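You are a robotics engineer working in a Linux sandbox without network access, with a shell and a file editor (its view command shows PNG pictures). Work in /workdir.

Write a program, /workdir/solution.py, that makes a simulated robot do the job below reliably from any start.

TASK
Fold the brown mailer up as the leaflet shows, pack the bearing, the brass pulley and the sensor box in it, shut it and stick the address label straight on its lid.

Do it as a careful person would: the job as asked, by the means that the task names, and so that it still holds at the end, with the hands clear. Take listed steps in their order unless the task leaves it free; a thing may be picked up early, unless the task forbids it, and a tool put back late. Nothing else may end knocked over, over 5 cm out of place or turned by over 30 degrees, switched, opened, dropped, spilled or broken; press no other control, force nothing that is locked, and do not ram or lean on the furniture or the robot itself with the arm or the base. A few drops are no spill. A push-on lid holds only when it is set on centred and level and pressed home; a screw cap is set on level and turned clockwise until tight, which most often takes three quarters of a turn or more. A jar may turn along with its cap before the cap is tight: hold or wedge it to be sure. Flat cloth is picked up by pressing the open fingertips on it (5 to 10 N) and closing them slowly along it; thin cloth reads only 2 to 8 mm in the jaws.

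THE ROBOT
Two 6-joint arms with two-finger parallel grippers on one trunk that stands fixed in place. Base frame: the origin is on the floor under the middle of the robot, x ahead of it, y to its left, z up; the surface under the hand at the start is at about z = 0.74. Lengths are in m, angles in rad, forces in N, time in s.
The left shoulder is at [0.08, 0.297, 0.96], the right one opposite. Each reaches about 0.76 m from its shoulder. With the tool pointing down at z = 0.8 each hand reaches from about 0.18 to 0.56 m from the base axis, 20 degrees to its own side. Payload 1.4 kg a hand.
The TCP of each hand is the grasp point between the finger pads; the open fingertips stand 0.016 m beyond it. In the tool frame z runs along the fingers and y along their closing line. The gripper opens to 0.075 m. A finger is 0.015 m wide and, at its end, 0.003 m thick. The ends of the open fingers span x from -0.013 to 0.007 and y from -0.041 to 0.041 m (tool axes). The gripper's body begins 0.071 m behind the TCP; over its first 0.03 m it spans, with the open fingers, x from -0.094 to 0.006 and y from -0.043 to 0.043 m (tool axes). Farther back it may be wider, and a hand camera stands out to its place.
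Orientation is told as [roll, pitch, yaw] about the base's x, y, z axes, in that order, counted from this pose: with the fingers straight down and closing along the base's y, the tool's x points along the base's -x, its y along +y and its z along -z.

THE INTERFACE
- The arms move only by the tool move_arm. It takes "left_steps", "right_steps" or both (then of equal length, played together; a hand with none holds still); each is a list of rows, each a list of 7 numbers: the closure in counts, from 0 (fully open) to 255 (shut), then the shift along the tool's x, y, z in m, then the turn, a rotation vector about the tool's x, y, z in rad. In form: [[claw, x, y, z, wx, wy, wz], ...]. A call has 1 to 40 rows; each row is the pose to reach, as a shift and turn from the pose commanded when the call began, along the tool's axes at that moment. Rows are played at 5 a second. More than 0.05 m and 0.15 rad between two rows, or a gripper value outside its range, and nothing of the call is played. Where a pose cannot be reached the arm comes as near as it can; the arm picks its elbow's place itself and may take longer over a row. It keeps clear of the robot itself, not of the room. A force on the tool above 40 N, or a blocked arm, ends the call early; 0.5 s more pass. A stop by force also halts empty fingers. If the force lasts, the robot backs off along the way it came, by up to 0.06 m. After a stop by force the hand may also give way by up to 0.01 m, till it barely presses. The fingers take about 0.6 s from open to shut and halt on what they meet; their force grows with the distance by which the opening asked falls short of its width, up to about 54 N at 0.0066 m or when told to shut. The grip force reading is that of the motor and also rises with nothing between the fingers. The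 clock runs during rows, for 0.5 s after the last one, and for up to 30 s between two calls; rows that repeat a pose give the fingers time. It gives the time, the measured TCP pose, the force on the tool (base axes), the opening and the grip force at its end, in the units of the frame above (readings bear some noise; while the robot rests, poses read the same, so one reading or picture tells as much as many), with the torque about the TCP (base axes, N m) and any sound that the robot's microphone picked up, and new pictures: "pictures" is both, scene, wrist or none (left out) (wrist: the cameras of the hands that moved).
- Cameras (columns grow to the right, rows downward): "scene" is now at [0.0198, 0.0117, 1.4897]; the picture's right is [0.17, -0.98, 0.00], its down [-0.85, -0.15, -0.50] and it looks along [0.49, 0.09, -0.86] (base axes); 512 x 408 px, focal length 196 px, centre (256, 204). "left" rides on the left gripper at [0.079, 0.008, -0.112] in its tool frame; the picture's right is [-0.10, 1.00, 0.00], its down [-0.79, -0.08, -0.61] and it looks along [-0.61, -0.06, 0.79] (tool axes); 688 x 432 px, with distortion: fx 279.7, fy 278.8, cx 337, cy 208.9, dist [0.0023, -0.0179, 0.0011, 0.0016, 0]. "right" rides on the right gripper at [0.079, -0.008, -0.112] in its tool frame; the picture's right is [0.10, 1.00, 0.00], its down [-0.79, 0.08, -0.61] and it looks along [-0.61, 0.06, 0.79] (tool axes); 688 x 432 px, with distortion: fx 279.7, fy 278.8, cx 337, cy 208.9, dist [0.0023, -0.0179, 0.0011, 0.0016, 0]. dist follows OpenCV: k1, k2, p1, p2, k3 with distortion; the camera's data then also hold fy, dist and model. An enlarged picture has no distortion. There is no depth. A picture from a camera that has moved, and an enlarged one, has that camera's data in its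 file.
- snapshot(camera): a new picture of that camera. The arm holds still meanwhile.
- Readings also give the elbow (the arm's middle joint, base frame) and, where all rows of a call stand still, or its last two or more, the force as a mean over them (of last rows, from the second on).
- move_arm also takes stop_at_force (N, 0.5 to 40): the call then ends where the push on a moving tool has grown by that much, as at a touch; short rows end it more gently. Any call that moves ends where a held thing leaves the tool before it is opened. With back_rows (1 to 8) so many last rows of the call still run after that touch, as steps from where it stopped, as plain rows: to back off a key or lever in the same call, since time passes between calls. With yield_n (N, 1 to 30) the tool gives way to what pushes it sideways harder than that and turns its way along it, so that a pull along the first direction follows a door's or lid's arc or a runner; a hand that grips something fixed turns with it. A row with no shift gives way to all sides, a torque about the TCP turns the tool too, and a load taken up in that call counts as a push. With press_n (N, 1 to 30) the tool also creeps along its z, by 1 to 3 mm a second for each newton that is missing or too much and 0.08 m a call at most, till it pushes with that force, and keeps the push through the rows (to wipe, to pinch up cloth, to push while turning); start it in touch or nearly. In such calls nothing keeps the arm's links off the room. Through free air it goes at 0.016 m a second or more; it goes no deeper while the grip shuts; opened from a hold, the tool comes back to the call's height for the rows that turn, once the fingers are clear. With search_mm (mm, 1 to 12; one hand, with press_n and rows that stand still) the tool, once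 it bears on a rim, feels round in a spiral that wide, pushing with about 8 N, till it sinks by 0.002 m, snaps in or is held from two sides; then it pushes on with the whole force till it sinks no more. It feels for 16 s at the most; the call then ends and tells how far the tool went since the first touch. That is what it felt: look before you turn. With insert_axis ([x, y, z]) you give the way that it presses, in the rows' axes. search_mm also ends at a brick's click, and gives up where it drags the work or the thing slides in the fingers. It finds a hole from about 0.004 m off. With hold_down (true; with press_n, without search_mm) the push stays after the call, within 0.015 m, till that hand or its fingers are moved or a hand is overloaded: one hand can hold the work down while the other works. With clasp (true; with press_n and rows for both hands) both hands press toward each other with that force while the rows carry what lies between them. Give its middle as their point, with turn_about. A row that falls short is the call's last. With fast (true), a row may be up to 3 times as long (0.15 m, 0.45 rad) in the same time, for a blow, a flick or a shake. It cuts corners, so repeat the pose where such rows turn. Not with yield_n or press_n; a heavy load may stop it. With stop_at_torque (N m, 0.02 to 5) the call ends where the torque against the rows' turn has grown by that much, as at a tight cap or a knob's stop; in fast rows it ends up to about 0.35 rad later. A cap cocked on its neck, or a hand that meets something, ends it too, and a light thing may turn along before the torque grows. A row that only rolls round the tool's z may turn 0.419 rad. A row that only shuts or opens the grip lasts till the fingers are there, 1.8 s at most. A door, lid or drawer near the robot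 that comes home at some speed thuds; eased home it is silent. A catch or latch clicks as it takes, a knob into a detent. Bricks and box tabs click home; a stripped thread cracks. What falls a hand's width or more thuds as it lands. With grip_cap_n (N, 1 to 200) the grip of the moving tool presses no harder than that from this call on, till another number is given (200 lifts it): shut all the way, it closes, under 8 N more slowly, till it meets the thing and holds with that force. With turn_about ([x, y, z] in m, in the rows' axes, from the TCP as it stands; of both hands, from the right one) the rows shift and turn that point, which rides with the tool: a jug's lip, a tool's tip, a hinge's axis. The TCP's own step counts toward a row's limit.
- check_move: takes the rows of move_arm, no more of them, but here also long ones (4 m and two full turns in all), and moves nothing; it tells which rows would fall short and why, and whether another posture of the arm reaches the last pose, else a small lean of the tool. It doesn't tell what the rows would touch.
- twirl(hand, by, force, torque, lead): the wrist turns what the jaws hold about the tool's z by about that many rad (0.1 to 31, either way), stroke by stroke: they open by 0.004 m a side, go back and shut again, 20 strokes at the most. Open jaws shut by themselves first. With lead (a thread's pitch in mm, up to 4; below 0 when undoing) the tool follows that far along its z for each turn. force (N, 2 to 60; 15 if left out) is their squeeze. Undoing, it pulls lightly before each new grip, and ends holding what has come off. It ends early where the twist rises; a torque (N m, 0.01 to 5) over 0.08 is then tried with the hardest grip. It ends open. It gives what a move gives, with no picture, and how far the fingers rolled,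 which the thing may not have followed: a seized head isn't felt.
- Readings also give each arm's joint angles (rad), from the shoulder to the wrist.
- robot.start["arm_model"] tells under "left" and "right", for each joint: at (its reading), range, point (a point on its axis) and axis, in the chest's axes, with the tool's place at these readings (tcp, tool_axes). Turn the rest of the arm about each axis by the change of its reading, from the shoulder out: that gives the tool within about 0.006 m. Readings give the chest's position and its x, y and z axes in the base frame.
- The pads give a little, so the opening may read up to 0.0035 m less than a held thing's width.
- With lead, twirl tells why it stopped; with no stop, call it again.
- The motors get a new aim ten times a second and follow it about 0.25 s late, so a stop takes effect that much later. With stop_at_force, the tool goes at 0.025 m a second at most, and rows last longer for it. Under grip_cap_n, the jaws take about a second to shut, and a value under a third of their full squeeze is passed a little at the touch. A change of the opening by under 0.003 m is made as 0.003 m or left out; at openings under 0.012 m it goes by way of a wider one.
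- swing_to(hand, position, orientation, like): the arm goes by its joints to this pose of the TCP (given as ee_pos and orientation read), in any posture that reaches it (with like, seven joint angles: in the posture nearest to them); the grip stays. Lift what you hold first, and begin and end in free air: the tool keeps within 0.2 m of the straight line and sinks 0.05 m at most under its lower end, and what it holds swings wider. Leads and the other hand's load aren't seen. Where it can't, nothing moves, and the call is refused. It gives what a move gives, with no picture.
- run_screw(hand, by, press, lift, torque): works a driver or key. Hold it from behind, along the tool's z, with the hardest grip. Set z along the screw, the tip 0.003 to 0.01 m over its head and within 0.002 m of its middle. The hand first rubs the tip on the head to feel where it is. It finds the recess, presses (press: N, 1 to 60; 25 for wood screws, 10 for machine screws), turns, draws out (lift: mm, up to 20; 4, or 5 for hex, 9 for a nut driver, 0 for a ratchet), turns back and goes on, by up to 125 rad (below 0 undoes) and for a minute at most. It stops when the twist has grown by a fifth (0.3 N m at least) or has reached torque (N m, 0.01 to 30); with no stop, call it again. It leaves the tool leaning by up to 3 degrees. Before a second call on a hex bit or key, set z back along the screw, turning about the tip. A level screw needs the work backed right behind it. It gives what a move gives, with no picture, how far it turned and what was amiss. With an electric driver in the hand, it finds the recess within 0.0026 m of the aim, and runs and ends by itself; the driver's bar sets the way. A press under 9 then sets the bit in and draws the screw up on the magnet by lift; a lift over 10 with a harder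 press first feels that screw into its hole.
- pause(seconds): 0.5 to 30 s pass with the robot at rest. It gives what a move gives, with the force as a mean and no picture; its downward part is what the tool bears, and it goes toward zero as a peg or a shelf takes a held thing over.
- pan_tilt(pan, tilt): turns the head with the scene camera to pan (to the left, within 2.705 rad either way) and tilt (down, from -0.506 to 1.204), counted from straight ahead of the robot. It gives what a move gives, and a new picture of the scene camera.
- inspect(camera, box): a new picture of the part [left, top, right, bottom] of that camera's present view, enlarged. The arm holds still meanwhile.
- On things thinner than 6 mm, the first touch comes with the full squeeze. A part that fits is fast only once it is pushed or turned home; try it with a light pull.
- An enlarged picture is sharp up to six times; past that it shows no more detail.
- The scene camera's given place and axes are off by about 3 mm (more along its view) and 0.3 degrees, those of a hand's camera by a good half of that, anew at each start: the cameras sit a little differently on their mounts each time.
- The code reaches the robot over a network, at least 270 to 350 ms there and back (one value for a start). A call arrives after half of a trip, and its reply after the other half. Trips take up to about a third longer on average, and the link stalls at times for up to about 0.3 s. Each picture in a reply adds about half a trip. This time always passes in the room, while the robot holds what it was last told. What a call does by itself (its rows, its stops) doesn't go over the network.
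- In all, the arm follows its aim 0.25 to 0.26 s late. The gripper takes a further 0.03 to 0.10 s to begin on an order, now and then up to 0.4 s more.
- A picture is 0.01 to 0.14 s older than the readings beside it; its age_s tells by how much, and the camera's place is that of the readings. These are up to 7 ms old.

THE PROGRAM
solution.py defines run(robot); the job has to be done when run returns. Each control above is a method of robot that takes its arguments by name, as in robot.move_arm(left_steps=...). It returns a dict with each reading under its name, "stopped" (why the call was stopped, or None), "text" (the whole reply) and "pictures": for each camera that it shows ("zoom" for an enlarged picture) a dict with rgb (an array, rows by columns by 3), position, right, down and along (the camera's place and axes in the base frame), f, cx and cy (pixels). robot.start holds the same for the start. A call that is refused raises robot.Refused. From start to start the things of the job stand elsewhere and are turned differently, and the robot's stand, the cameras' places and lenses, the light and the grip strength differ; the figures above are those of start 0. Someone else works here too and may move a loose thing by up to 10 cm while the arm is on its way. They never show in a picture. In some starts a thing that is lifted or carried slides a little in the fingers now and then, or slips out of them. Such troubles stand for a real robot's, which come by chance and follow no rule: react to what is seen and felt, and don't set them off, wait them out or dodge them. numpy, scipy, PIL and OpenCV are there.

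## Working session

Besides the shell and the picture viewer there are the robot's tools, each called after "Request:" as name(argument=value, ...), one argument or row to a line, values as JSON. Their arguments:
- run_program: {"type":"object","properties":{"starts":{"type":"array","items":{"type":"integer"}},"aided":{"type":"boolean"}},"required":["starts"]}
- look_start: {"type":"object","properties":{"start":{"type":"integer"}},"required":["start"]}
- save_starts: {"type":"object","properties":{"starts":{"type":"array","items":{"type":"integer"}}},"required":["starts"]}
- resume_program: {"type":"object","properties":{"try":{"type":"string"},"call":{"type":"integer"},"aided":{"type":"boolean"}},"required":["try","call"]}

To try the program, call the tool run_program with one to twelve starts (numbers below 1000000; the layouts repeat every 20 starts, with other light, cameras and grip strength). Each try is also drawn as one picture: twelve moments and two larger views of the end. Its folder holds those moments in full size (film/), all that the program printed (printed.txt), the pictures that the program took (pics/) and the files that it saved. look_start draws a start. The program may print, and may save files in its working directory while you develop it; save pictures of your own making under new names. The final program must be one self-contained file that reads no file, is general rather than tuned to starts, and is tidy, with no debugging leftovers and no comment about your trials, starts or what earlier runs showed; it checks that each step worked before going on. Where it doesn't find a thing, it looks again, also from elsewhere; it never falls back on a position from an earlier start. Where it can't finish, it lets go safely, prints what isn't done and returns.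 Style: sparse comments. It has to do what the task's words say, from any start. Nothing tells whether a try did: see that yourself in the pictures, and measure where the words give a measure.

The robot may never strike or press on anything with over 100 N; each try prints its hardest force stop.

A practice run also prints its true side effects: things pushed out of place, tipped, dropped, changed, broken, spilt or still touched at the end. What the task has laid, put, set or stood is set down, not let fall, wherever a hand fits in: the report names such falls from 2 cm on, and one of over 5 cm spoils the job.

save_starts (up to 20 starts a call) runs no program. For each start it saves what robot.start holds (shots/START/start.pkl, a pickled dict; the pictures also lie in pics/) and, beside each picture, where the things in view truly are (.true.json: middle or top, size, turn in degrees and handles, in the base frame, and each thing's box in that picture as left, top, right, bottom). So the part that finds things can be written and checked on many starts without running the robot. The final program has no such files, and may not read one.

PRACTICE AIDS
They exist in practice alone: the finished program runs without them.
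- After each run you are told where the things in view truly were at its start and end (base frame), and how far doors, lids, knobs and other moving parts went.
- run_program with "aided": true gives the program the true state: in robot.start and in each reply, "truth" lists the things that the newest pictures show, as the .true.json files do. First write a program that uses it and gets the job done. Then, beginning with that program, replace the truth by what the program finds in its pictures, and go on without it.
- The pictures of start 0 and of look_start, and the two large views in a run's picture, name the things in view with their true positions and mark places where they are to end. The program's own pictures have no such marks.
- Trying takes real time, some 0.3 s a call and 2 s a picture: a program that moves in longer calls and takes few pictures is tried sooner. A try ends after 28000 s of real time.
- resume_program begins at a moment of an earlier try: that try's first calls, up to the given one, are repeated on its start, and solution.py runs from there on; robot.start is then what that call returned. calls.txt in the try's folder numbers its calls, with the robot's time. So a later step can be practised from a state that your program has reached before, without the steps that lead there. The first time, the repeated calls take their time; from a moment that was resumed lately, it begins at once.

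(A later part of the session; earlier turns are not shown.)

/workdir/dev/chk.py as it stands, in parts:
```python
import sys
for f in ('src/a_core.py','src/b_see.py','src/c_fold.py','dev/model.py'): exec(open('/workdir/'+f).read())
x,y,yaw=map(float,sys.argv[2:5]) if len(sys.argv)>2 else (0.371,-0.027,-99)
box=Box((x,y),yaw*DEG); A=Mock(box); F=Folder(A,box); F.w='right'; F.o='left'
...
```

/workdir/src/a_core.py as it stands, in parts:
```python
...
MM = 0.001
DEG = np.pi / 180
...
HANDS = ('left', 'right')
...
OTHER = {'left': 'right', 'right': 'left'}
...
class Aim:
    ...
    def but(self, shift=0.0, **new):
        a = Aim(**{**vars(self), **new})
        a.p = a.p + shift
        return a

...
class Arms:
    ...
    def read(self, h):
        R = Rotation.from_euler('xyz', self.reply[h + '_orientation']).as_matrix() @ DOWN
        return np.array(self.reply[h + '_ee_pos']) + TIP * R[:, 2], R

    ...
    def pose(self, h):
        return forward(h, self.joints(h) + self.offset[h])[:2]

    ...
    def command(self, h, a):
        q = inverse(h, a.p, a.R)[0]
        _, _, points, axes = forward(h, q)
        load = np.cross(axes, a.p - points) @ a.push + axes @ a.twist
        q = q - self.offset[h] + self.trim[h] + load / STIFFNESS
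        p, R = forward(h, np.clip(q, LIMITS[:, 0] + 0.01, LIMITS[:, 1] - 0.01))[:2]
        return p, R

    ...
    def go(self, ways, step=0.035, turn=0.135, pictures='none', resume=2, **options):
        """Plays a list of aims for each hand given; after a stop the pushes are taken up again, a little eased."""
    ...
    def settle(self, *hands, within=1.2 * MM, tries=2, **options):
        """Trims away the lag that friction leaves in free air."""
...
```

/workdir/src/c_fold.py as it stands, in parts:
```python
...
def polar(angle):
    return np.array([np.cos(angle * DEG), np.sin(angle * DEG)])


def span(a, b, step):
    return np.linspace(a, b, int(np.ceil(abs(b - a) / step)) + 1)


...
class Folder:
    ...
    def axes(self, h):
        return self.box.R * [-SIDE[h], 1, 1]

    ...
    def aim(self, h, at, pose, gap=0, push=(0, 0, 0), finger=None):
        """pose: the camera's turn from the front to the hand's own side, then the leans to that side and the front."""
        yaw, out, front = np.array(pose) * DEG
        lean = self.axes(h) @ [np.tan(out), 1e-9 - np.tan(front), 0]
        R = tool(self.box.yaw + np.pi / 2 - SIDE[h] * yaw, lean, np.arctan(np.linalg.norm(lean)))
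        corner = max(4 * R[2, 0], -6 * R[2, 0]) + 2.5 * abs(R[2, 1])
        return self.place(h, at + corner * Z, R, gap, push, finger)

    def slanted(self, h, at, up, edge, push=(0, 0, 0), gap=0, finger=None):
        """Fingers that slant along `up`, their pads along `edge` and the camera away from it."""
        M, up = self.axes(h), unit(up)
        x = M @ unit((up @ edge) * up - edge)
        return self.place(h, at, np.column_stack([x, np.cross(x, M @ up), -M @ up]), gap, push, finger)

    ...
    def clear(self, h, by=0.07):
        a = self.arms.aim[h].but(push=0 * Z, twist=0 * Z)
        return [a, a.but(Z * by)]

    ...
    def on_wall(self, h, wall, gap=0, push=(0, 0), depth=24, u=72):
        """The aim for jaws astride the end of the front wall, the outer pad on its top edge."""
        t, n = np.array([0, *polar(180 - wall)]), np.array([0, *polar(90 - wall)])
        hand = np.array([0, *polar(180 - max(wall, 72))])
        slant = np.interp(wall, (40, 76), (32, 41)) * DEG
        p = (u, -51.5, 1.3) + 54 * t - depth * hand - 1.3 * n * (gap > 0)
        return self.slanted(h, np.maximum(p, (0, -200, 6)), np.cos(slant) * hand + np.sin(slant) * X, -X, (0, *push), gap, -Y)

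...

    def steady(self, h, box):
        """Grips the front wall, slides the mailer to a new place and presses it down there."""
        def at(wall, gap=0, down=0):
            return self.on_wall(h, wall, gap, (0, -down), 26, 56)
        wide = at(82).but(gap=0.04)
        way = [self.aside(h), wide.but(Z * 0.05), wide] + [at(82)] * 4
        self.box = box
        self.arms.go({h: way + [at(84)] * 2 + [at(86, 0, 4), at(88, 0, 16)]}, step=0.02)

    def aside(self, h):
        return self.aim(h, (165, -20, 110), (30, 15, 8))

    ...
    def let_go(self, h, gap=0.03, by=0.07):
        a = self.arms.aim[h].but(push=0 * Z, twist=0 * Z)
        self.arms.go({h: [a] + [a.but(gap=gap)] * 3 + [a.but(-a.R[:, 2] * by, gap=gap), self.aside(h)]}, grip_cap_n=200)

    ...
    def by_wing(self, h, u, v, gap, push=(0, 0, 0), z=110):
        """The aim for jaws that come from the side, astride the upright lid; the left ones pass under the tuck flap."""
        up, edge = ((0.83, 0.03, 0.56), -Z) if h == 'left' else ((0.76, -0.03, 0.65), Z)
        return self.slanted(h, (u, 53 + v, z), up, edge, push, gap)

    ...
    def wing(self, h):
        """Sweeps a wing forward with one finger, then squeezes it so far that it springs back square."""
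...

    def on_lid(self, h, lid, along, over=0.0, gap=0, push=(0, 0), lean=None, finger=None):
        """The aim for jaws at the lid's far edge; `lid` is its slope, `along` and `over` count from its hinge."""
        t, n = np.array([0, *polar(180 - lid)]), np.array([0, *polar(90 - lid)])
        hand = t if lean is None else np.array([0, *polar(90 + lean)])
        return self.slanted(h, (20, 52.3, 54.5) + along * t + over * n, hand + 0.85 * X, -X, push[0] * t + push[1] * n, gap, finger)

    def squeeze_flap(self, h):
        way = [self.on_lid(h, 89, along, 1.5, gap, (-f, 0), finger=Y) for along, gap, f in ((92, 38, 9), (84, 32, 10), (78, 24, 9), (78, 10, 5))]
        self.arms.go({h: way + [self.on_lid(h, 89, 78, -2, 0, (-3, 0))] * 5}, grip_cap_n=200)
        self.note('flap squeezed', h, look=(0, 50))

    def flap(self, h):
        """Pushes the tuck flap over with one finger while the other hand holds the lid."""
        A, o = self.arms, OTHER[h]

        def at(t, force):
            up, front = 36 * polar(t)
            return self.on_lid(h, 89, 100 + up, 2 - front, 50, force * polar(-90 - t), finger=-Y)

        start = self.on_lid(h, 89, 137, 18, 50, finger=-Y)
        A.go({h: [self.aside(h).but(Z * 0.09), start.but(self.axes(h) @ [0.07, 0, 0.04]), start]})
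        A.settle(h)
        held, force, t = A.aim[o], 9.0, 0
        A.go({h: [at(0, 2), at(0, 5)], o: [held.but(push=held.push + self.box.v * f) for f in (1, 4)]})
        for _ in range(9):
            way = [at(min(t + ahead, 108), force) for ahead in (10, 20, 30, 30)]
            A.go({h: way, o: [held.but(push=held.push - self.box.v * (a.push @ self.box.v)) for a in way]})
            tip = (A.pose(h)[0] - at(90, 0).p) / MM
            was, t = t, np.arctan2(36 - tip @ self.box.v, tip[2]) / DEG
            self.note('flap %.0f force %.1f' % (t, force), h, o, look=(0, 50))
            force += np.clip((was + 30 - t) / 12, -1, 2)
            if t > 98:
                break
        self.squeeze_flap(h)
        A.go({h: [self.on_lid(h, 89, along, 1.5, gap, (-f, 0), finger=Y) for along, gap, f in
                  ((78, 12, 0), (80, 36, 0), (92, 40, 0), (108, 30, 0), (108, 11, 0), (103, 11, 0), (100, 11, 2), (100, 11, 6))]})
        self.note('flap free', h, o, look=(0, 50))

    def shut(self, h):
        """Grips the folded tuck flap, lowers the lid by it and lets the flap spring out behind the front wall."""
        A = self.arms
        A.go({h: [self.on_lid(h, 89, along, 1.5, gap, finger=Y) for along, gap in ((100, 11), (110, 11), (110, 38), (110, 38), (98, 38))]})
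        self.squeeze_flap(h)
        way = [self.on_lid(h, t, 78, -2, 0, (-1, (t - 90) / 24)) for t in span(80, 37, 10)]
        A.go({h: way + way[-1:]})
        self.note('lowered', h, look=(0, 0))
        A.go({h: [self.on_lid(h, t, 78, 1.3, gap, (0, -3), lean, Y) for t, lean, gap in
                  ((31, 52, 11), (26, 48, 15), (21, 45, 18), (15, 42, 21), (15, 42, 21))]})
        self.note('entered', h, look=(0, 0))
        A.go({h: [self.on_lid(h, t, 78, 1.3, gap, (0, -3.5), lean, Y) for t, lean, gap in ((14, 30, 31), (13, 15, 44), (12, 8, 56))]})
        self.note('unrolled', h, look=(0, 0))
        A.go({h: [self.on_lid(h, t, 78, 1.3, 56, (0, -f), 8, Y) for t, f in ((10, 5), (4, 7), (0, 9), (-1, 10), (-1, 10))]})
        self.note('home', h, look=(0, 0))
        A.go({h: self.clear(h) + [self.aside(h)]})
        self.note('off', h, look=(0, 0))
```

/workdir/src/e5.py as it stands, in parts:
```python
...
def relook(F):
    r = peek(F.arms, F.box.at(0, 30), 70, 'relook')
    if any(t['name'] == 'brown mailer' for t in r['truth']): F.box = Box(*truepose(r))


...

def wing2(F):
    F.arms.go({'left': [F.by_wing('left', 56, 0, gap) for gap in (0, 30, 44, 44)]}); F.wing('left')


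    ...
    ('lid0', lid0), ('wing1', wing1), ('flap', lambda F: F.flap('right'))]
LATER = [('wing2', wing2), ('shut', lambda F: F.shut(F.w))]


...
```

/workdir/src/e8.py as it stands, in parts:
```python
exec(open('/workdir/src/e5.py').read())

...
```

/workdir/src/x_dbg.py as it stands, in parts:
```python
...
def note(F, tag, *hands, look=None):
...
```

View /tmp/m.png

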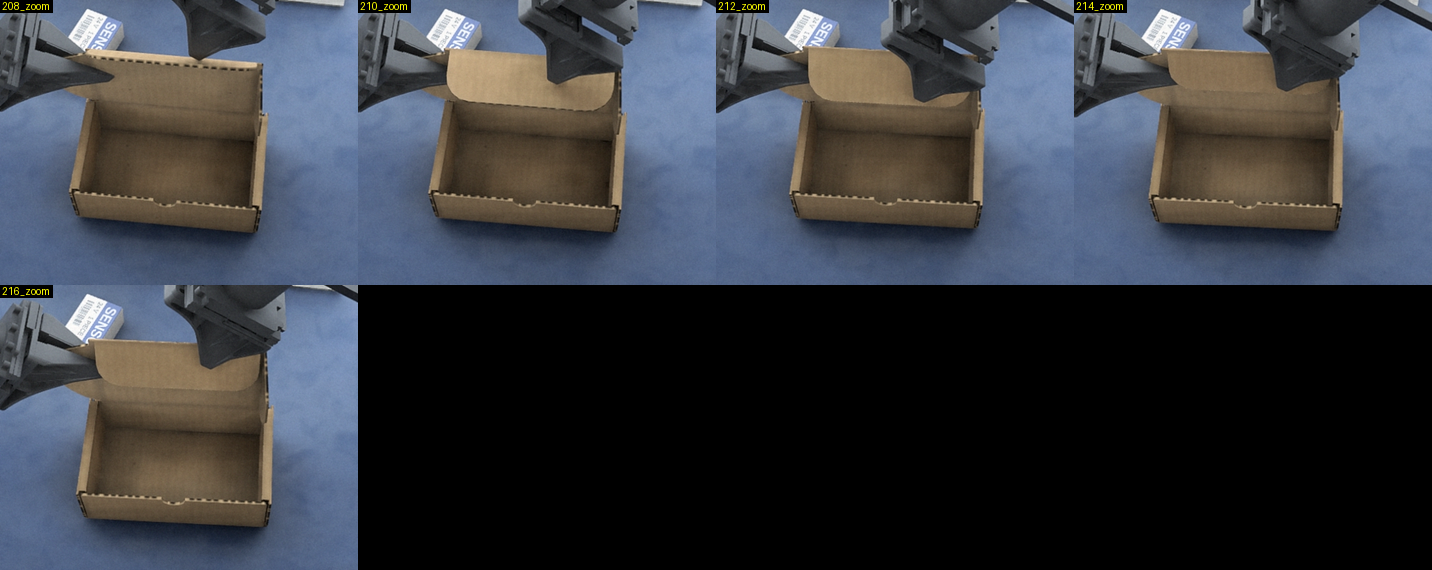

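```bash
cd /workdir; python3 - <<'E'
s=open('src/c_fold.py').read()
a=s.index("        A.go({h: [self.on_lid(h, 89, along, 1.5, gap, (-f, 0), finger=Y) for along, gap, f in\n                  ((78, 12")
b=s.index("        self.note('flap free'")
s=s[:a]+'''        way = [self.on_lid(h, 89, along, 3, gap, finger=Y) for along, gap in ((78, 12), (80, 40), (92, 48), (130, 48))]
        A.go({h: way + [self.aside(h).but(Z * 0.08)], o: [held] * 5})
'''+s[b:]
s=s.replace('''    def steady(self, h, box):''','''    def steady(self, h, box, depth=26, u=56):''').replace("return self.on_wall(h, wall, gap, (0, -down), 26, 56)","return self.on_wall(h, wall, gap, (0, -down), depth, u)")
a=s.index("        A.go({h: [self.on_lid(h, 89, along, 1.5, gap, finger=Y) for along, gap in ((100, 11), (110, 11)")
b=s.index("        self.note('lowered'")
s=s[:a]+'''        o = OTHER[h]
        A.go({h: [self.aside(h).but(Z * 0.08)] + [self.on_lid(h, 89, along, 6, 44, finger=Y) for along in (135, 112, 98)]})
        self.note('over flap', h, look=(0, 50))
        self.squeeze_flap(h)
        A.go({h: [self.on_lid(h, t, 78, -2, 0, (-1, (t - 90) / 10)) for t in span(80, 60, 10)]})
        self.note('half', h, o, look=(0, 0))
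        self.let_go(o, 0.02, 0.05)
        way = [self.on_lid(h, t, 78, -2, 0, (-1, -3)) for t in span(52, 37, 10)]
        A.go({h: way + way[-1:]})
'''+s[b:]
s=s.replace("((92, 38, 9), (84, 32, 10), (78, 24, 9), (78, 10, 5))]","((92, 38, 7), (84, 32, 7), (78, 24, 6), (78, 10, 2))]").replace("[self.on_lid(h, 89, 78, -2, 0, (-3, 0))] * 5}","[self.on_lid(h, 89, 78, -2, 0, (-1, 0))] * 5}")
open('src/c_fold.py','w').write(s)
s=open('src/e5.py').read()
s=s.replace("]\nLATER = [('wing2', wing2), ('shut', lambda F: F.shut(F.w))]",", ('wing2', wing2), ('shut', lambda F: F.shut('left'))]")
s=s.replace('''def wing2(F):
''','''def wing2(F):
    F.steady('right', F.box, 20, 45); F.note('steady', 'right', 'left', look=(0, 50))
''')
open('src/e5.py','w').write(s)
E
./mk e5; cat /tmp/c.py; cat dev/chk.py | head -60
```

```text
smoke ok: == after shut call 212 real 13
base=dict(front=89,back=89,rfe=90,lfe=90,rbe=90,lbe=90,rout=90,lout=90,rtop=85,ltop=85,rin=95,lin=95)
A.ang=dict(base); A.aim={h:F.aside(h) for h in HANDS}; A.sent={h:A.command(h,A.aim[h]) for h in HANDS}
A.skip=('lwing','lid')
F.hold_lid('left'); A.skip=('rwing','lid'); F.wing('right'); A.ang.update(rwing=90); A.skip=('flap','lid','lwing'); F.flap('right')
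A.ang.update(flap=105); A.skip=('lwing','lid')
A.go({'left': [F.by_wing('left', 56, 0, gap) for gap in (0, 30, 44, 44)]}); F.wing('left')
A.skip=('lid','flap','lwing','rwing')
F.shut('right')
import sys
for f in ('src/a_core.py','src/b_see.py','src/c_fold.py','dev/model.py'): exec(open('/workdir/'+f).read())
x,y,yaw=map(float,sys.argv[2:5]) if len(sys.argv)>2 else (0.371,-0.027,-99)
box=Box((x,y),yaw*DEG); A=Mock(box); F=Folder(A,box); F.w='right'; F.o='left'
F.note=lambda t,*a,**k:print(t)
F.touched=lambda h:None
exec(open('/workdir/src/e6.py').read().split('\n',1)[1]) 
exec(sys.argv[1])
print(A.rows_n/5)
```

```bash
cd /workdir; cat dev/model.py; cat > /tmp/c.py <<'E'
base=dict(front=89,back=89,rfe=90,lfe=90,rbe=90,lbe=90,rout=90,lout=90,rtop=85,ltop=85,rin=95,lin=95,rwing=88,flap=100)
A.ang=dict(base); A.aim={'right':F.aside('right').but(Z*.08),'left':F.by_wing('left',56,0,0)}; A.sent={h:A.command(h,A.aim[h]) for h in HANDS}
A.skip=('lwing','lid','front')
F.steady('right',F.box,20,45)
A.go({'left': [F.by_wing('left', 56, 0, gap) for gap in (0, 30, 44, 44)]}); F.wing('left')
A.skip=('lid','flap','lwing','rwing','front')
F.shut('left')
E
python3 dev/chk.py "$(cat /tmp/c.py)" 0.408 0.015 -90
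```

```text
"""Offline clearance checker."""
from scipy.spatial import ConvexHull
def _box(x,y,h): return [(a,b,c) for a in x for b in y for c in h]
def _cyl(c,axis,r,l0,l1,n=10):
    axis=unit(axis); e=unit(np.cross(axis,[0.3,0.5,0.8])); f=np.cross(axis,e)
    return np.array([np.array(c)+axis*l+r*(e*np.cos(t)+f*np.sin(t)) for l in (l0,l1) for t in np.linspace(0,2*np.pi,n,endpoint=False)])
def hand_parts(h,a):
    g=a.gap*500; parts={}
    for s in (-1,1):
        L=[((-4,6),2.5,0),((-27,6),6.5,26),((-63,8),20,60),((-94,9),25,69),((-94,9),25,76)]
        for k in range(4):
            parts['f%d%+d'%(k,s)]=sum([_box(x,(s*g,s*(g+t)),(hh,)) for x,t,hh in L[k:k+2]],[])
    parts['body']=_box((-94,6),(-43,43),(76,98))
    parts['motor']=_cyl((-44,0,0),(0,0,1),29,98,210)
    parts['cam']=_box((68,97),(-14,14),(114,142))
    parts['stalk']=_box((-20,70),(-4,4),(120,130))
    out={k:a.p+(np.array(v,float)*[1,1,-1]*MM)@a.R.T for k,v in parts.items()}
    q=inverse(h,a.p,a.R)[0]; _,_,P,ax=forward(h,q)
    out['j5']=_cyl(P[4],ax[4],0.033,-0.04,0.085)
    out['link']=_cyl(P[3],P[4]-P[3],0.04,-0.03,0.09)
    out['fore']=_cyl(P[2],P[3]-P[2],0.045,0,0.25)
    return out
def hull_points(V,step=0.006):
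    H=ConvexHull(V); out=[V]
    for s in H.simplices:
        for i in range(3):
            a,b=V[s[i]],V[s[(i+1)%3]]; n=int(np.linalg.norm(b-a)/step)
            if n: out.append(a+(b-a)*np.linspace(0,1,n+2)[1:-1,None])
    return np.vstack(out)
def sdist(V,P):
    E=ConvexHull(V).equations
    return (P@E[:,:3].T+E[:,3]).max(1).min()
def fill(poly,step=3.0):
    poly=np.array(poly,np.float32); lo,hi=poly.min(0),poly.max(0)
    G=[(x,y) for x in np.arange(lo[0],hi[0],step*1.5) for y in np.arange(lo[1],hi[1],step*1.5) if cv2.pointPolygonTest(poly,(float(x),float(y)),False)>=0]
    for a,b in zip(poly,np.roll(poly,-1,0)):
        G+=[a+(b-a)*t for t in np.linspace(0,1,int(np.linalg.norm(b-a)/step)+2)]
    return np.c_[np.array(G),np.full(len(G),1.3)]
def _m(p,su,sv): return [(u*su,v*sv) for u,v in p]
_ear=[(85,55.2),(129.5,55.2),(133.3,59.5),(133.3,87.5),(107.5,102),(85,103.5)]
_wing=[(77,107.5),(80.5,107.5),(92.8,112.9),(100.8,119.5),(110.5,131.5),(122,150.9),(122,183),(77,199)]
def _rect(u0,u1,v0,v1): return [(u0,v0),(u1,v0),(u1,v1),(u0,v1)]
PAN={'front':(None,(0,-51.5),(-1,0),_rect(-86,86,-105.7,-51.5)),'back':(None,(0,51.5),(1,0),_rect(-86,86,51.5,104.5)),
     'lid':('back',(0,104.5),(1,0),_rect(-78,78,104.5,204.5)),'flap':('lid',(0,204.5),(1,0),[(-73,204.5),(73,204.5),(73,235),(58,252),(-58,252),(-73,235)])}
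for n,s in (('r',1),('l',-1)):
    PAN[n+'fe']=('front',(85*s,0),(0,-s),_m(_ear,s,-1)); PAN[n+'be']=('back',(85*s,0),(0,-s),_m(_ear,s,1))
    PAN[n+'wing']=('lid',(77*s,0),(0,-s),_m(_wing,s,1))
    PAN[n+'out']=(None,(88.3*s,0),(0,-s),_m(_rect(88.3,141.5,-53.5,53.5),s,1))
    PAN[n+'top']=(n+'out',(141.5*s,0),(0,-s),_m(_rect(141.5,148,-50,50),s,1))
    PAN[n+'in']=(n+'top',(148*s,0),(0,-s),_m(_rect(148,200.5,-48,48),s,1))
PTS={k:fill(v[3]) for k,v in PAN.items()}
def panels(box,ang):
    out={}
    for k in PAN:
        P=PTS[k]; j=k
        while j:
            par,c,ax,_=PAN[j]; c=np.array([*c,1.3])
            P=(P-c)@rot(np.array([*ax,0])*ang.get(j,0)*DEG).T+c; j=par
        out[k]=box.centre+P@box.R.T*MM
    return out
class Mock(Arms):
    def __init__(self,box):
        self.box=box; self.aim={h:PARK[h] for h in HANDS}; self.ang={}; self.skip=(); self.log=[]; self.rows_n=0
        self.offset={h:np.zeros(6) for h in HANDS}; self.trim={h:np.zeros(6) for h in HANDS}; self.sent={h:self.command(h,PARK[h]) for h in HANDS}
        self.every=2
    def pose(self,h): return self.aim[h].p,self.aim[h].R
    def gap(self,h): return self.aim[h].gap
    def settle(self,*a,**k): pass
    def go(self,ways,step=0.035,turn=0.135,pictures='none',**o):
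        rows=self.plan(ways,step,turn); n=max(map(len,rows.values())); self.rows_n+=n+4.5
        pan=panels(self.box,self.ang); res={}
        def rec(key,val,what):
            if val<res.get(key,(9e9,))[0]: res[key]=(val,what)
        for i in range(n):
            for h,r in rows.items():
                a,q,Q=r[min(i,len(r)-1)]; self.aim[h]=a; self.sent[h]=(q,Q)
                rec(h[0]+' reach',min(inverse(h,q,Q)[1],inverse(h,a.p,a.R)[1])*100,'')
            if i%self.every and i!=n-1: continue
            parts={h:hand_parts(h,self.aim[h]) for h in HANDS}
            for h in rows:
                allp=np.vstack(list(parts[h].values())); low=allp[allp[:,2]<0.87]
                if len(low): rec(h[0]+' x',low[:,0].min()*1000,'')
                for k,V in parts[h].items():
                    if k[:2]!='f0': rec(h[0]+' z',(V[:,2].min()-TABLE)*1000,k)
                    if k in('fore','link'): continue
                    for pn,P in pan.items():
                        if pn in self.skip or P[:,2].max()<TABLE+0.003: continue
                        rec(h[0]+' box',sdist(V,P)*1000,'%s/%s@%d'%(k,pn,i))
            if np.linalg.norm(self.aim['left'].p-self.aim['right'].p)<0.35:
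                for k,V in parts['left'].items():
                    P=hull_points(V,0.012)
                    for k2,V2 in parts['right'].items():
                        if np.linalg.norm(V.mean(0)-V2.mean(0))<0.22: rec('hands',sdist(V2,P)*1000,'%s/%s@%d'%(k,k2,i))
        self.log.append('  %2d rows: '%n+' | '.join('%s %d %s'%(k,v[0],v[1]) for k,v in sorted(res.items()) if not(k.endswith(' z') and v[0]>15) and not(k.endswith(' x') and v[0]>200) and not (k.endswith('box') and v[0]>25) and not (k.endswith('reach') and v[0]>50)))
        print(self.log[-1]); return True
PARK = {h: Aim([0.25, 0.5 * SIDE[h], 0.99], DOWN, OPEN) for h in HANDS}
def outreach(F,h,a,z=0.085):
    allp=np.vstack([hull_points(V,0.02) for k,V in hand_parts(h,a).items() if k not in('fore','link')]); low=allp[allp[:,2]<TABLE+z]
    return ((low-F.box.centre)@F.axes(h))[:,0].max()*1000 if len(low) else 0
_HE={}
def _hulls(gap):
    if gap not in _HE:
        a=Aim(np.zeros(3),np.eye(3),gap); g=gap*500; parts={}
        for s in (-1,1):
            L=[((-4,6),2.5,0),((-27,6),6.5,26),((-63,8),20,60),((-94,9),25,69),((-94,9),25,76)]
            for k in range(4): parts['f%d%+d'%(k,s)]=sum([_box(x,(s*g,s*(g+t)),(hh,)) for x,t,hh in L[k:k+2]],[])
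        parts['body']=_box((-94,6),(-43,43),(76,98)); parts['motor']=_cyl((-44,0,0),(0,0,1),29,98,210)
        parts['cam']=_box((68,97),(-14,14),(114,142)); parts['stalk']=_box((-20,70),(-4,4),(120,130))
        V={k:np.array(v,float)*[1,1,-1]*MM for k,v in parts.items()}
        E={k:np.unique(np.round(ConvexHull(v).equations,6),axis=0) for k,v in V.items()}
        names=list(E); idx=np.cumsum([0]+[len(E[k]) for k in names])[:-1]
        _HE[gap]=(names,idx,np.vstack([E[k] for k in names]),np.vstack([hull_points(v,0.015) for k,v in V.items() if k[:2]!='f0']))
    return _HE[gap]
def cloud(box,angs,skip=(),step=2):
    P=[];L=[]
    for ang in angs:
        for k,v in panels(box,ang).items():
            if k not in skip and v[:,2].max()>TABLE+0.003: P.append(v[::step]); L+=[k]*len(v[::step])
    return np.vstack(P),L
def fast(h,a,cl):
    names,idx,E,pts=_hulls(round(a.gap,3)); P,L=cl
    d=np.maximum.reduceat(((P-a.p)@a.R)@E[:,:3].T+E[:,3],idx,axis=1); i,j=np.unravel_index(d.argmin(),d.shape)
    m=(d[i,j],names[j],L[i])
    _,_,Q,ax=forward(h,inverse(h,a.p,a.R)[0]); t=np.clip((P-Q[4])@ax[4],-0.04,0.085); dj=np.linalg.norm(P-Q[4]-t[:,None]*ax[4],axis=1)-0.033
    m=min(m,(dj.min(),'j5',L[dj.argmin()]))
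    W=np.vstack([a.p+pts@a.R.T,_cyl(Q[4],ax[4],0.033,-0.04,0.085)])
    return min(m,(W[:,2].min()-TABLE,'low','table')),W
  26 rows: hands 78 f0+1/f3-1@25 | r box 8 f1-1/rtop@25
   4 rows: hands 75 f0+1/f3-1@2 | l box 17 f1+1/flap@2 | l reach 32 
  12 rows: hands 73 f0+1/f3-1@11 | l box 14 f1+1/flap@11 | l reach 30 
wing over
   5 rows: hands 72 f0+1/f3-1@0 | l box 14 f1+1/flap@0 | l reach 29 
wing squeezed
  21 rows: hands 72 f0+1/f3-1@0 | l box 14 f1+1/flap@0 | l reach 29 
wing free
  14 rows: hands 15 body/f2-1@13
over flap
  10 rows: hands 14 f2-1/f2-1@0
flap squeezed
   5 rows: hands 7 f1-1/f2-1@4
half
  18 rows: hands 7 f1-1/f2-1@4 | r box 8 f1-1/rtop@4
   7 rows: hands 106 f0+1/body@0 | l reach 39 
lowered
   5 rows: hands 117 f0+1/body@0 | l reach 37 
entered
   5 rows: hands 99 f2+1/body@4 | l reach 47 
unrolled
   5 rows: hands 98 f2+1/body@4
home
  13 rows: hands 98 f2+1/body@0
off
42.6
```

```bash
cd /workdir; python3 - <<'E'
s=open('src/c_fold.py').read()
s=s.replace("""        o = OTHER[h]
        A.go({h: [self.aside(h).but(Z * 0.08)] + [self.on_lid(h, 89, along, 6""","""        A.go({h: [self.aside(h).but(Z * 0.08)] + [self.on_lid(h, 89, along, 6""")
a=s.index("        A.go({h: [self.on_lid(h, t, 78, -2, 0, (-1, (t - 90) / 10))")
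b=s.index("        self.note('lowered'")
s=s[:a]+'''        way = [self.on_lid(h, t, 78, -2, 0).but(push=-Z * t / 9, twist=self.box.u * 0.15) for t in span(84, 37, 10)]
        A.go({h: way + way[-1:]})
'''+s[b:]
open('src/c_fold.py','w').write(s)
s=open('src/e5.py').read()
s=s.replace("F.wing('left')\n","F.wing('left'); F.let_go('right', 0.02, 0.05); relook(F)\n")
open('src/e5.py','w').write(s)
E
./mk e5
```

```text
smoke ok: == after shut call 211 real 12
```

Request:
resume_program(
  try="064_start1",
  call=156,
  aided=true,
)

```text
start 1: the program ran to its end; ended at 439 s after 42 calls; force stops 0; side effects: none; picture: runs/066_start1/film.png
truly, at the start (base frame, m): brown mailer middle [0.371, -0.027, 0.741], turned -99.0 degrees; bearing middle [0.399, 0.262, 0.749], turned -117.0 degrees; brown mailer inside top [0.375, -0.028, 0.743], turned -99.0 degrees; brass pulley middle [0.486, 0.278, 0.753], turned -111.0 degrees; sensor box middle [0.547, 0.114, 0.753], turned 149.0 degrees; address label middle [0.46, -0.329, 0.815], turned -91.0 degrees; brown mailer right front ear middle [0.278, -0.121, 0.741], turned to -0.0 degrees (shut 90.0, open 0.0); brown mailer right outer wall middle [0.353, -0.141, 0.741], turned to -0.0 degrees (shut 90.0, open 0.0); brown mailer right wall top middle [0.348, -0.17, 0.741], turned to -0.0 degrees (shut 90.0, open 0.0); brown mailer front wall middle [0.294, -0.015, 0.741], turned to 0.0 degrees (shut 90.0, open 0.0); brown mailer right inner wall middle [0.343, -0.199, 0.741], turned to -0.0 degrees (shut 90.0, open 0.0); brown mailer right back ear middle [0.43, -0.145, 0.741], turned to 0.0 degrees (shut 90.0, open 0.0); brown mailer left front ear middle [0.313, 0.091, 0.741],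 turned to -0.0 degrees (shut 90.0, open 0.0); brown mailer back wall middle [0.448, -0.04, 0.741], turned to -0.0 degrees (shut 90.0, open 0.0); brown mailer left inner wall middle [0.399, 0.144, 0.741], turned to -0.0 degrees (shut 90.0, open 0.0); brown mailer left wall top middle [0.394, 0.116, 0.741], turned to -0.0 degrees (shut 90.0, open 0.0)
truly, at the end (base frame, m): brown mailer middle [0.387, 0.016, 0.742], turned -84.0 degrees; bearing middle [0.399, 0.262, 0.749], turned -117.0 degrees; brown mailer inside top [0.391, 0.017, 0.743], turned -84.0 degrees; brass pulley middle [0.486, 0.278, 0.753], turned -111.0 degrees; sensor box middle [0.561, 0.112, 0.753], turned 155.0 degrees; address label middle [0.46, -0.329, 0.815], turned -91.0 degrees; brown mailer left lid wing middle [0.389, 0.113, 0.828], turned to -10.1 degrees (shut 90.0, open 0.0); brown mailer right lid wing middle [0.394, -0.061, 0.811], turned to 87.6 degrees (shut 90.0, open 0.0); brown mailer right wall top middle [0.396, -0.068, 0.795], turned to 85.8 degrees (shut 90.0, open 0.0); brown mailer left wall top middle [0.378, 0.101, 0.794], turned to 95.1 degrees (shut 90.0, open 0.0); brown mailer right outer wall middle [0.397, -0.072, 0.768], turned to 89.5 degrees (shut 90.0, open 0.0); brown mailer right front ear middle [0.367, -0.071, 0.767], turned to 89.4 degrees (shut 90.0, open 0.0); brown mailer right inner wall middle [0.396, -0.065, 0.769], turned to 93.4 degrees (shut 90.0, open 0.0); brown mailer left outer wall middle [0.378, 0.104, 0.768], turned to 89.5 degrees (shut 90.0, open 0.0); brown mailer left inner wall middle [0.378, 0.097, 0.768], turned to 84.1 degrees (shut 90.0, open 0.0); brown mailer right back ear middle [0.425, -0.065, 0.766], turned to 89.4 degrees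 (shut 90.0, open 0.0)
truly, parts that move: brown mailer right front ear turns from 90 (shut) to 0 (open) degrees: -0 at the start, -0 to 89.4 on the way, 89.4 at the end; brown mailer right outer wall turns from 90 (shut) to 0 (open) degrees: -0 at the start, -0 to 89.5 on the way, 89.5 at the end; brown mailer right wall top turns from 90 (shut) to 0 (open) degrees: -0 at the start, -0 to 85.9 on the way, 85.8 at the end; brown mailer front wall turns from 90 (shut) to 0 (open) degrees: 0 at the start, 0 to 91.4 on the way, 89.3 at the end; brown mailer right inner wall turns from 90 (shut) to 0 (open) degrees: -0 at the start, -0 to 93.5 on the way, 93.4 at the end; brown mailer right back ear turns from 90 (shut) to 0 (open) degrees: 0 at the start, 0 to 89.4 on the way, 89.4 at the end; brown mailer left front ear turns from 90 (shut) to 0 (open) degrees: -0 at the start, -0 to -0 on the way, -0 at the end; brown mailer back wall turns from 90 (shut) to 0 (open) degrees: -0 at the start, -0 to 91.4 on the way, 91.3 at the end
```

```bash
cd /workdir; ./lg 066; ./wz 066 s 5 0.6 -14:
```

```text
## 066_start1
resumed wing1 mismatch 0.0003 358.1 358.1
159 [365] flap 51 force 9.0: r [ 15 48 176] err [ -5 -11 -7] gap 49 F [-2 8 3] l [ 57 55 104] err [ 1 2 -5] gap 2 F [ 1 -7 4]
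 bw=89.7 fw=89 liw=95 llw=4.2 low=90 lwt=84 lid=6 rlw=86 rwt=86 tf=42 | [0.41, 0.02, 0.742] yaw -96.0 tilt 0 (L 96.3)
162 [368] flap 97 force 8.0: r [ 20 38 146] err [ 0 -4 -11] gap 50 F [0 2 6] l [ 56 54 104] err [ 0 1 -5] gap 2 F [0 1 8]
 bw=90.0 liw=95 llw=2.6 low=90 lwt=84 lid=4.7 rbe=89 rlw=86 rwt=86 tf=105 | [0.411, 0.018, 0.741] yaw -94.0 tilt 0 (L 94.6)
164 [370] flap 131 force 7.0: r [ 32 36 115] err [ 12 -8 -25] gap 50 F [ 0 -2 2] l [ 55 53 104] err [-1 0 -5] gap 2 F [-1 4 6]
 bw=90.5 liw=95 low=90 lwt=84 lid=2.3 riw=93 rlw=86 rwt=86 tf=104 | [0.414, 0.016, 0.742] yaw -92.0 tilt 0 (L 92.9)
166 [374] flap squeezed: r [ 30 35 115] err [ 10 -13 -14] gap 45 F [ 1 -5 -2]
 bw=90.7 liw=95 low=90 lwt=84 lid=-3.1 rbe=89 rlw=86 rwt=86 tf=108 | [0.403, 0.017, 0.743] yaw -91.0 tilt 2 (L 86.0)
168 [378] flap free: r [163 -20 187] err [-2 0 -2] gap 0 F [ 0 -2 -2] l [ 57 49 104] err [ 1 -4 -5] gap 2 F [0 0 7]
 bw=90.5 fw=90 liw=95 low=90 lwt=84 rlw=86 rwt=86 tf=61 | [0.402, 0.018, 0.744] yaw -91.0 tilt 3 (L 88.3)
== after flap call 170 real 74
171 [387] steady: r [ 50 -56 28] err [ 5 -3 -5] gap 3 F [ 0 -1 18] l [ 56 48 104] err [ 0 -5 -5] gap 2 F [-1 0 7]
 fw=89 lwt=85 rbe=89 rfe=89 riw=93 row=90 rwt=86 tf=61 | [0.403, 0.016, 0.741] yaw -91.0 tilt 0 (bw 89.4) (L 88.9)
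174 [394] wing over: l [ 53 60 113] err [1 7 4] gap 54 F [2 1 1] r [ 50 -57 27] err [ 5 -5 -5] gap 3 F [ 1 -1 18]
 fw=91 llw=13 lwt=85 lid=9 rbe=89 rfe=89 riw=94 rlw=85 row=89 rwt=86 | [0.401, 0.017, 0.744] yaw -90.0 tilt 3 (bw 94.6) (L 103.3)
176 [396] wing squeezed: l [ 52 49 109] err [1 3 0] gap 17 F [ 1 2 -2] r [ 50 -57 27] err [ 5 -5 -5] gap 3 F [ 0 -1 18]
 fw=91 llw=9 lwt=85 lid=6 rbe=89 rfe=89 riw=94 rlw=85 row=89 rwt=86 | [0.401, 0.017, 0.744] yaw -90.0 tilt 3 (bw 94.6) (L 101.0)
178 [402] wing free: l [164 -20 109] err [-1 0 -2] gap 0 F [ 0 2 -1] r [ 50 -59 27] err [ 5 -6 -5] gap 3 F [-1 -1 17]
 bw=91.0 fw=91 lwt=85 rbe=89 rfe=89 riw=93 rlw=85 row=89 rwt=86 | [0.398, 0.018, 0.745] yaw -88.0 tilt 3 (L 95.8)
 relook liw=94 low=90 lwt=85 rbe=89 rfe=89 riw=93 rlw=85 row=90 rwt=86 | [0.399, 0.018, 0.741] yaw -89.0 tilt 0 (bw 90.6) (fw 91.1) (L 91.7)
== after wing2 call 182 real 172
183 [414] over flap: l [ 19 36 161] err [-1 1 10] gap 44 F [-2 3 3]
 lwt=85 lid=2.8 rbe=89 rfe=89 riw=93 rlw=85 row=90 rwt=86 tf=82 | [0.399, 0.017, 0.741] yaw -89.0 tilt 0 (bw 90.6) (fw 91.1) (L 93.4)
185 [417] flap squeezed: l [ 19 47 132] err [-1 -2 0] gap 5 F [-1 0 2]
 bw=91.2 lwt=85 lid=3.6 rfe=89 riw=93 rlw=85 row=90 rwt=86 tf=172 | [0.403, 0.016, 0.741] yaw -90.0 tilt 0 (fw 90.6) (L 94.6)
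187 [422] lowered: l [ 22 -13 96] err [ 2 -2 -3] gap 5 F [0 1 3]
 bw=91.4 fw=91 liw=92 llw=-6 low=89 lwt=87 lid=55 rlw=88 rwt=86 tf=172 | [0.405, 0.014, 0.741] yaw -90.0 tilt 0 (L 146.5)
189 [424] entered: l [ 21 -31 68] err [ 1 -1 1] gap 20 F [0 0 4]
 bw=91.4 fw=91 liw=84 llw=-13 low=89 lwt=95 lid=75 rlw=88 rwt=86 tf=135 | [0.403, 0.014, 0.741] yaw -90.0 tilt 0 (L 166.1)
191 [427] unrolled: l [ 21 -50 66] err [ 1 2 -1] gap 56 F [0 1 5]
 bw=91.4 fw=89 liw=84 llw=-14 low=89 lwt=95 lid=76 rlw=88 rwt=86 tf=102 | [0.393, 0.015, 0.742] yaw -87.0 tilt 0 (L 167.2)
193 [430] home: l [ 24 -58 51] err [ 4 -4 2] gap 56 F [ 5 -4 19]
 bw=91.3 fw=89 liw=84 llw=-25 low=89 lwt=95 lid=89 rlw=89 rwt=86 tf=101 | [0.388, 0.019, 0.741] yaw -87.0 tilt 0
195 [434] off: l [163 -21 110] err [-2 -1 0] gap 0 F [ 0 -2 0]
 liw=84 llw=-10 low=90 lwt=95 rbe=89 rfe=89 riw=93 rlw=88 row=90 rwt=86 | [0.387, 0.016, 0.742] yaw -84.0 tilt 0 (bw 91.1) (fw 89.4) (L 141.6)
== after shut call 197 real 234
```

View /tmp/m.png

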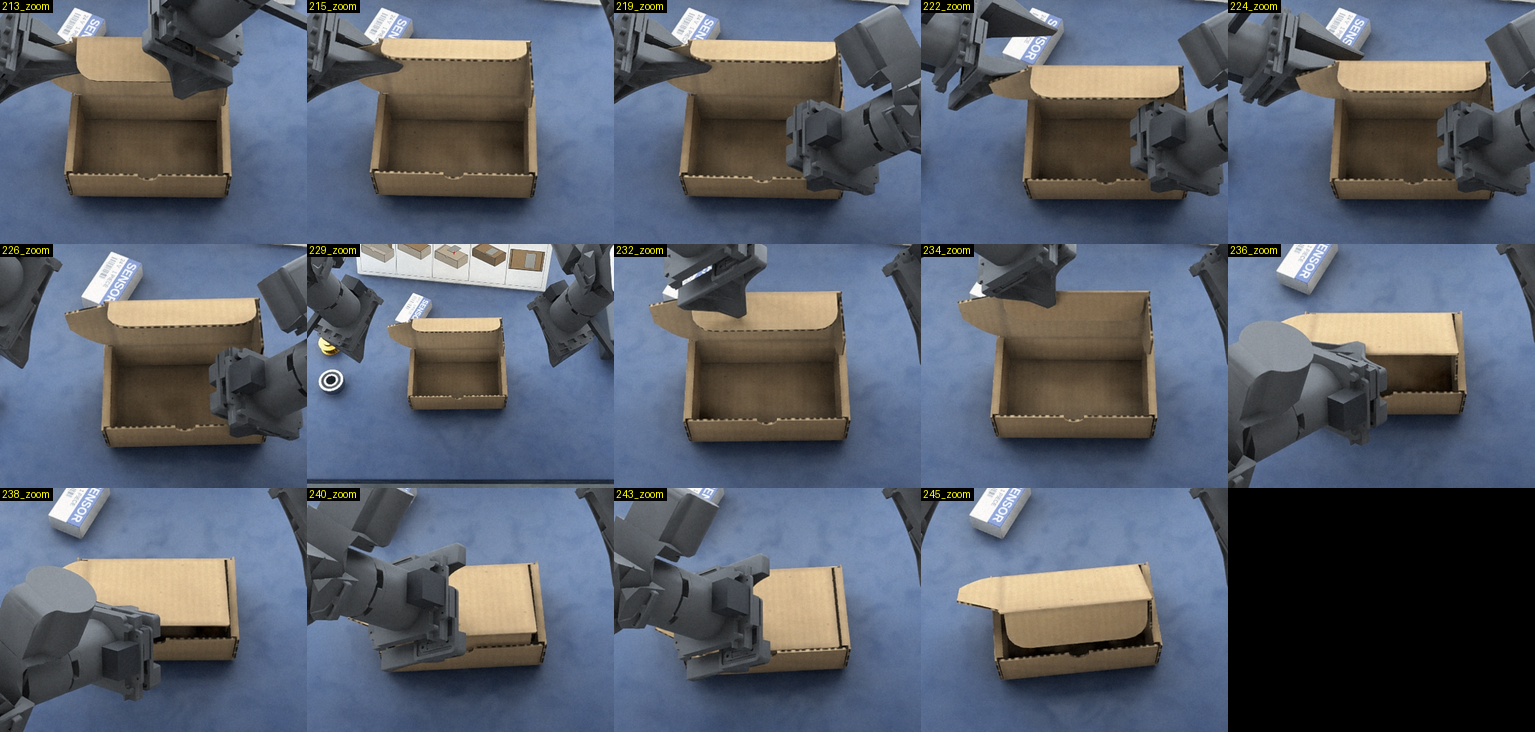

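```bash
cd /workdir; python3 - <<'E'
s=open('src/c_fold.py').read()
a=s.index("    def on_lid(")
s=s[:a]+'''    def on_lid(self, h, lid, along, over=0.0, gap=0, push=(0, 0), lean=None, finger=None):
        """The aim for jaws at the lid's far edge; `lid` is its slope, `along` and `over` count from its hinge."""
        t, n = np.array([0, *polar(180 - lid)]), np.array([0, *polar(90 - lid)])
        hand = t if lean is None else np.array([0, *polar(90 + lean)])
        return self.slanted(h, (-10, 52.3, 54.5) + along * t + over * n, hand + 0.85 * X, -X, push[0] * t + push[1] * n, gap, finger)

    def flap(self, h):
        """Pushes the tuck flap over with one finger while the other hand holds the lid, and stays on it."""
        A, o = self.arms, OTHER[h]

        def at(t, force):
            up, front = (36 - t / 15) * polar(t)
            return self.on_lid(h, 89, 100 + up, 2 - front, 50, force * polar(-90 - t), finger=-Y)

        start = self.on_lid(h, 89, 137, 18, 50, finger=-Y)
        A.go({h: [self.aside(h).but(Z * 0.09), start.but(self.axes(h) @ [0.07, 0, 0.04]), start]})
        A.settle(h)
        held, force, t = A.aim[o], 9.0, 0
        A.go({h: [at(0, 2), at(0, 5)], o: [held.but(push=held.push + self.box.v * f) for f in (1, 4)]})
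        for _ in range(7):
            way = [at(min(t + ahead, 85), force) for ahead in (10, 20, 30, 30)]
            A.go({h: way, o: [held.but(push=held.push - self.box.v * (a.push @ self.box.v)) for a in way]})
            tip = (A.pose(h)[0] - at(90, 0).p) / MM
            was, t = t, np.arctan2(30 - tip @ self.box.v, tip[2]) / DEG
            self.note('flap %.0f force %.1f' % (t, force), h, o, look=(0, 50))
            force += np.clip((was + 30 - t) / 12, -1, 2)
            if t > 78:
                break
        A.go({h: [at(90, 5.5).but(push=self.box.v * 1.5 - Z * 5.5)] * 2, o: [held] * 2})
        self.note('flap held', h, o, look=(0, 50))

    def shut(self, h):
        """Squeezes the tuck flap, lowers the lid by it and lets the flap spring out behind the front wall."""
        A = self.arms
        way = [self.on_lid(h, 89, along, 1.5, gap, (-f, 0), finger=Y) for along, gap, f in ((92, 36, 7), (84, 30, 7), (78, 24, 6), (78, 16, 3))]
        A.go({h: way + [self.on_lid(h, 89, 78, 1.5, 14, (-1, 0), finger=Y)] * 4}, grip_cap_n=200)
        self.note('flap squeezed', h, look=(0, 50))
        way = [self.on_lid(h, t, 78, 1.5, 14, finger=Y).but(push=-Z * t / 9, twist=self.box.u * 0.15) for t in span(84, 37, 10)]
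        A.go({h: way + way[-1:]})
        self.note('lowered', h, look=(0, 0))
        A.go({h: [self.on_lid(h, t, 78, 1.3, gap, (0, -3), lean, Y) for t, lean, gap in
                  ((31, 52, 14), (26, 48, 18), (21, 45, 18), (15, 42, 22), (15, 42, 22))]})
        self.note('entered', h, look=(0, 0))
        A.go({h: [self.on_lid(h, t, 78, 1.3, gap, (0, -3.5), lean, Y) for t, lean, gap in ((14, 30, 31), (13, 15, 44), (12, 8, 56))]})
        self.note('unrolled', h, look=(0, 0))
        A.go({h: [self.on_lid(h, t, 78, 1.3, 56, (0, -f), 8, Y) for t, f in ((10, 5), (4, 7), (0, 9), (-1, 10), (-1, 10))]})
        self.note('home', h, look=(0, 0))
        A.go({h: self.clear(h) + [self.aside(h)]})
        self.note('off', h, look=(0, 0))
'''
open('src/c_fold.py','w').write(s)
s=open('src/e5.py').read()
s=s.replace("F.wing('left'); F.let_go('right', 0.02, 0.05); relook(F)\n","F.wing('left')\n").replace("    F.steady('right', F.box, 20, 45); F.note('steady', 'right', 'left', look=(0, 50))\n","").replace("F.shut('left')","F.shut('right')")
open('src/e5.py','w').write(s)
E
./mk e5;  cat > /tmp/c.py <<'E'
base=dict(front=89,back=89,rfe=90,lfe=90,rbe=90,lbe=90,rout=90,lout=90,rtop=85,ltop=85,rin=95,lin=95,rwing=88,flap=100)
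A.ang=dict(base); A.aim={'right':F.aside('right').but(Z*.08),'left':F.by_wing('left',56,0,0)}; A.sent={h:A.command(h,A.aim[h]) for h in HANDS}
A.skip=('lwing','lid','flap')
F.flap('right')
A.go({'left': [F.by_wing('left', 56, 0, gap) for gap in (0, 30, 44, 44)]}); F.wing('left')
A.skip=('lid','flap','lwing','rwing')
F.shut('right')
E
python3 dev/chk.py "$(cat /tmp/c.py)" 0.408 0.015 -90 | cut -c1-110
```

```text
smoke ok: == after shut call 201 real 11
  13 rows: hands 77 cam/f3-1@12 | r reach 15 
   2 rows: hands 76 cam/f3-1@0 | l reach 30  | r reach 27 
   4 rows: hands 71 cam/f3-1@2 | l reach 28  | r reach 31 
flap 31 force 9.0
   4 rows: hands 60 cam/f3-1@2 | l reach 29  | r reach 45 
flap 61 force 9.0
   4 rows: hands 50 cam/f3-1@2 | l reach 30 
flap 85 force 8.9
   2 rows: hands 48 cam/f3-1@0 | l reach 32 
flap held
   4 rows: hands 48 cam/f3-1@0 | l reach 32 
  12 rows: hands 46 cam/f3-1@11 | l reach 30 
wing over
   5 rows: hands 45 cam/f3-1@0 | l reach 29 
wing squeezed
  21 rows: hands 46 cam/f3-1@0 | l reach 29 
wing free
   9 rows: hands 41 j5/f2-1@4
flap squeezed
  13 rows: hands 42 j5/f2+1@0
lowered
   5 rows: hands 72 body/f3-1@4 | r box 8 f0+1/front@4
entered
   5 rows: hands 42 body/f2-1@4 | r box 3 f0+1/front@2
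unrolled
   5 rows: hands 38 body/f2-1@4 | r box 23 f0+1/front@0
home
  13 rows: hands 38 body/f2-1@0 | r box 24 f0+1/front@2
off
38.6
```

Request:
resume_program(
  try="064_start1",
  call=156,
  aided=true,
)

```text
start 1: the program ran to its end; ended at 416 s after 34 calls; force stops 0; side effects: none; picture: runs/067_start1/film.png
truly, at the start (base frame, m): brown mailer middle [0.371, -0.027, 0.741], turned -99.0 degrees; bearing middle [0.399, 0.262, 0.749], turned -117.0 degrees; brown mailer inside top [0.375, -0.028, 0.743], turned -99.0 degrees; brass pulley middle [0.486, 0.278, 0.753], turned -111.0 degrees; sensor box middle [0.547, 0.114, 0.753], turned 149.0 degrees; address label middle [0.46, -0.329, 0.815], turned -91.0 degrees; brown mailer right front ear middle [0.278, -0.121, 0.741], turned to -0.0 degrees (shut 90.0, open 0.0); brown mailer right outer wall middle [0.353, -0.141, 0.741], turned to -0.0 degrees (shut 90.0, open 0.0); brown mailer right wall top middle [0.348, -0.17, 0.741], turned to -0.0 degrees (shut 90.0, open 0.0); brown mailer front wall middle [0.294, -0.015, 0.741], turned to 0.0 degrees (shut 90.0, open 0.0); brown mailer right inner wall middle [0.343, -0.199, 0.741], turned to -0.0 degrees (shut 90.0, open 0.0); brown mailer right back ear middle [0.43, -0.145, 0.741], turned to 0.0 degrees (shut 90.0, open 0.0); brown mailer left front ear middle [0.313, 0.091, 0.741], turned to -0.0 degrees (shut 90.0, open 0.0); brown mailer back wall middle [0.448, -0.04, 0.741], turned to -0.0 degrees (shut 90.0, open 0.0); brown mailer left inner wall middle [0.399, 0.144, 0.741], turned to -0.0 degrees (shut 90.0, open 0.0); brown mailer left wall top middle [0.394, 0.116, 0.741], turned to -0.0 degrees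 (shut 90.0, open 0.0)
truly, at the end (base frame, m): brown mailer middle [0.399, -0.03, 0.742], turned -86.0 degrees; bearing middle [0.399, 0.262, 0.749], turned -117.0 degrees; brown mailer inside top [0.403, -0.03, 0.743], turned -86.0 degrees; brass pulley middle [0.486, 0.278, 0.753], turned -111.0 degrees; sensor box middle [0.561, 0.112, 0.753], turned 155.0 degrees; address label middle [0.46, -0.329, 0.815], turned -91.0 degrees; brown mailer right lid wing middle [0.404, -0.108, 0.813], turned to 87.5 degrees (shut 90.0, open 0.0); brown mailer right wall top middle [0.405, -0.115, 0.795], turned to 85.8 degrees (shut 90.0, open 0.0); brown mailer right front ear middle [0.376, -0.117, 0.767], turned to 89.4 degrees (shut 90.0, open 0.0); brown mailer right outer wall middle [0.406, -0.119, 0.768], turned to 89.5 degrees (shut 90.0, open 0.0); brown mailer right inner wall middle [0.405, -0.112, 0.769], turned to 93.4 degrees (shut 90.0, open 0.0); brown mailer right back ear middle [0.434, -0.113, 0.766], turned to 89.4 degrees (shut 90.0, open 0.0); brown mailer tuck flap middle [0.361, -0.033, 0.84], turned to 95.8 degrees (shut 90.0, open 0.0); brown mailer left lid wing middle [0.406, 0.066, 0.83], turned to -8.6 degrees (shut 90.0, open 0.0); brown mailer lid middle [0.412, -0.029, 0.827], turned to 48.2 degrees (shut 90.0, open 0.0); brown mailer left wall top middle [0.393, 0.055, 0.794], turned to 95.0 degrees (shut 90.0, open 0.0)
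truly, parts that move: brown mailer right front ear turns from 90 (shut) to 0 (open) degrees: -0 at the start, -0 to 89.4 on the way, 89.4 at the end; brown mailer right outer wall turns from 90 (shut) to 0 (open) degrees: -0 at the start, -0 to 89.5 on the way, 89.5 at the end; brown mailer right wall top turns from 90 (shut) to 0 (open) degrees: -0 at the start, -0 to 85.9 on the way, 85.8 at the end; brown mailer front wall turns from 90 (shut) to 0 (open) degrees: 0 at the start, 0 to 89.5 on the way, 89.2 at the end; brown mailer right inner wall turns from 90 (shut) to 0 (open) degrees: -0 at the start, -0 to 93.4 on the way, 93.4 at the end; brown mailer right back ear turns from 90 (shut) to 0 (open) degrees: 0 at the start, 0 to 89.4 on the way, 89.4 at the end; brown mailer left front ear turns from 90 (shut) to 0 (open) degrees: -0 at the start, -0 to 89.4 on the way, 89.4 at the end; brown mailer back wall turns from 90 (shut) to 0 (open) degrees: -0 at the start, -0 to 91.5 on the way, 91.4 at the end
```

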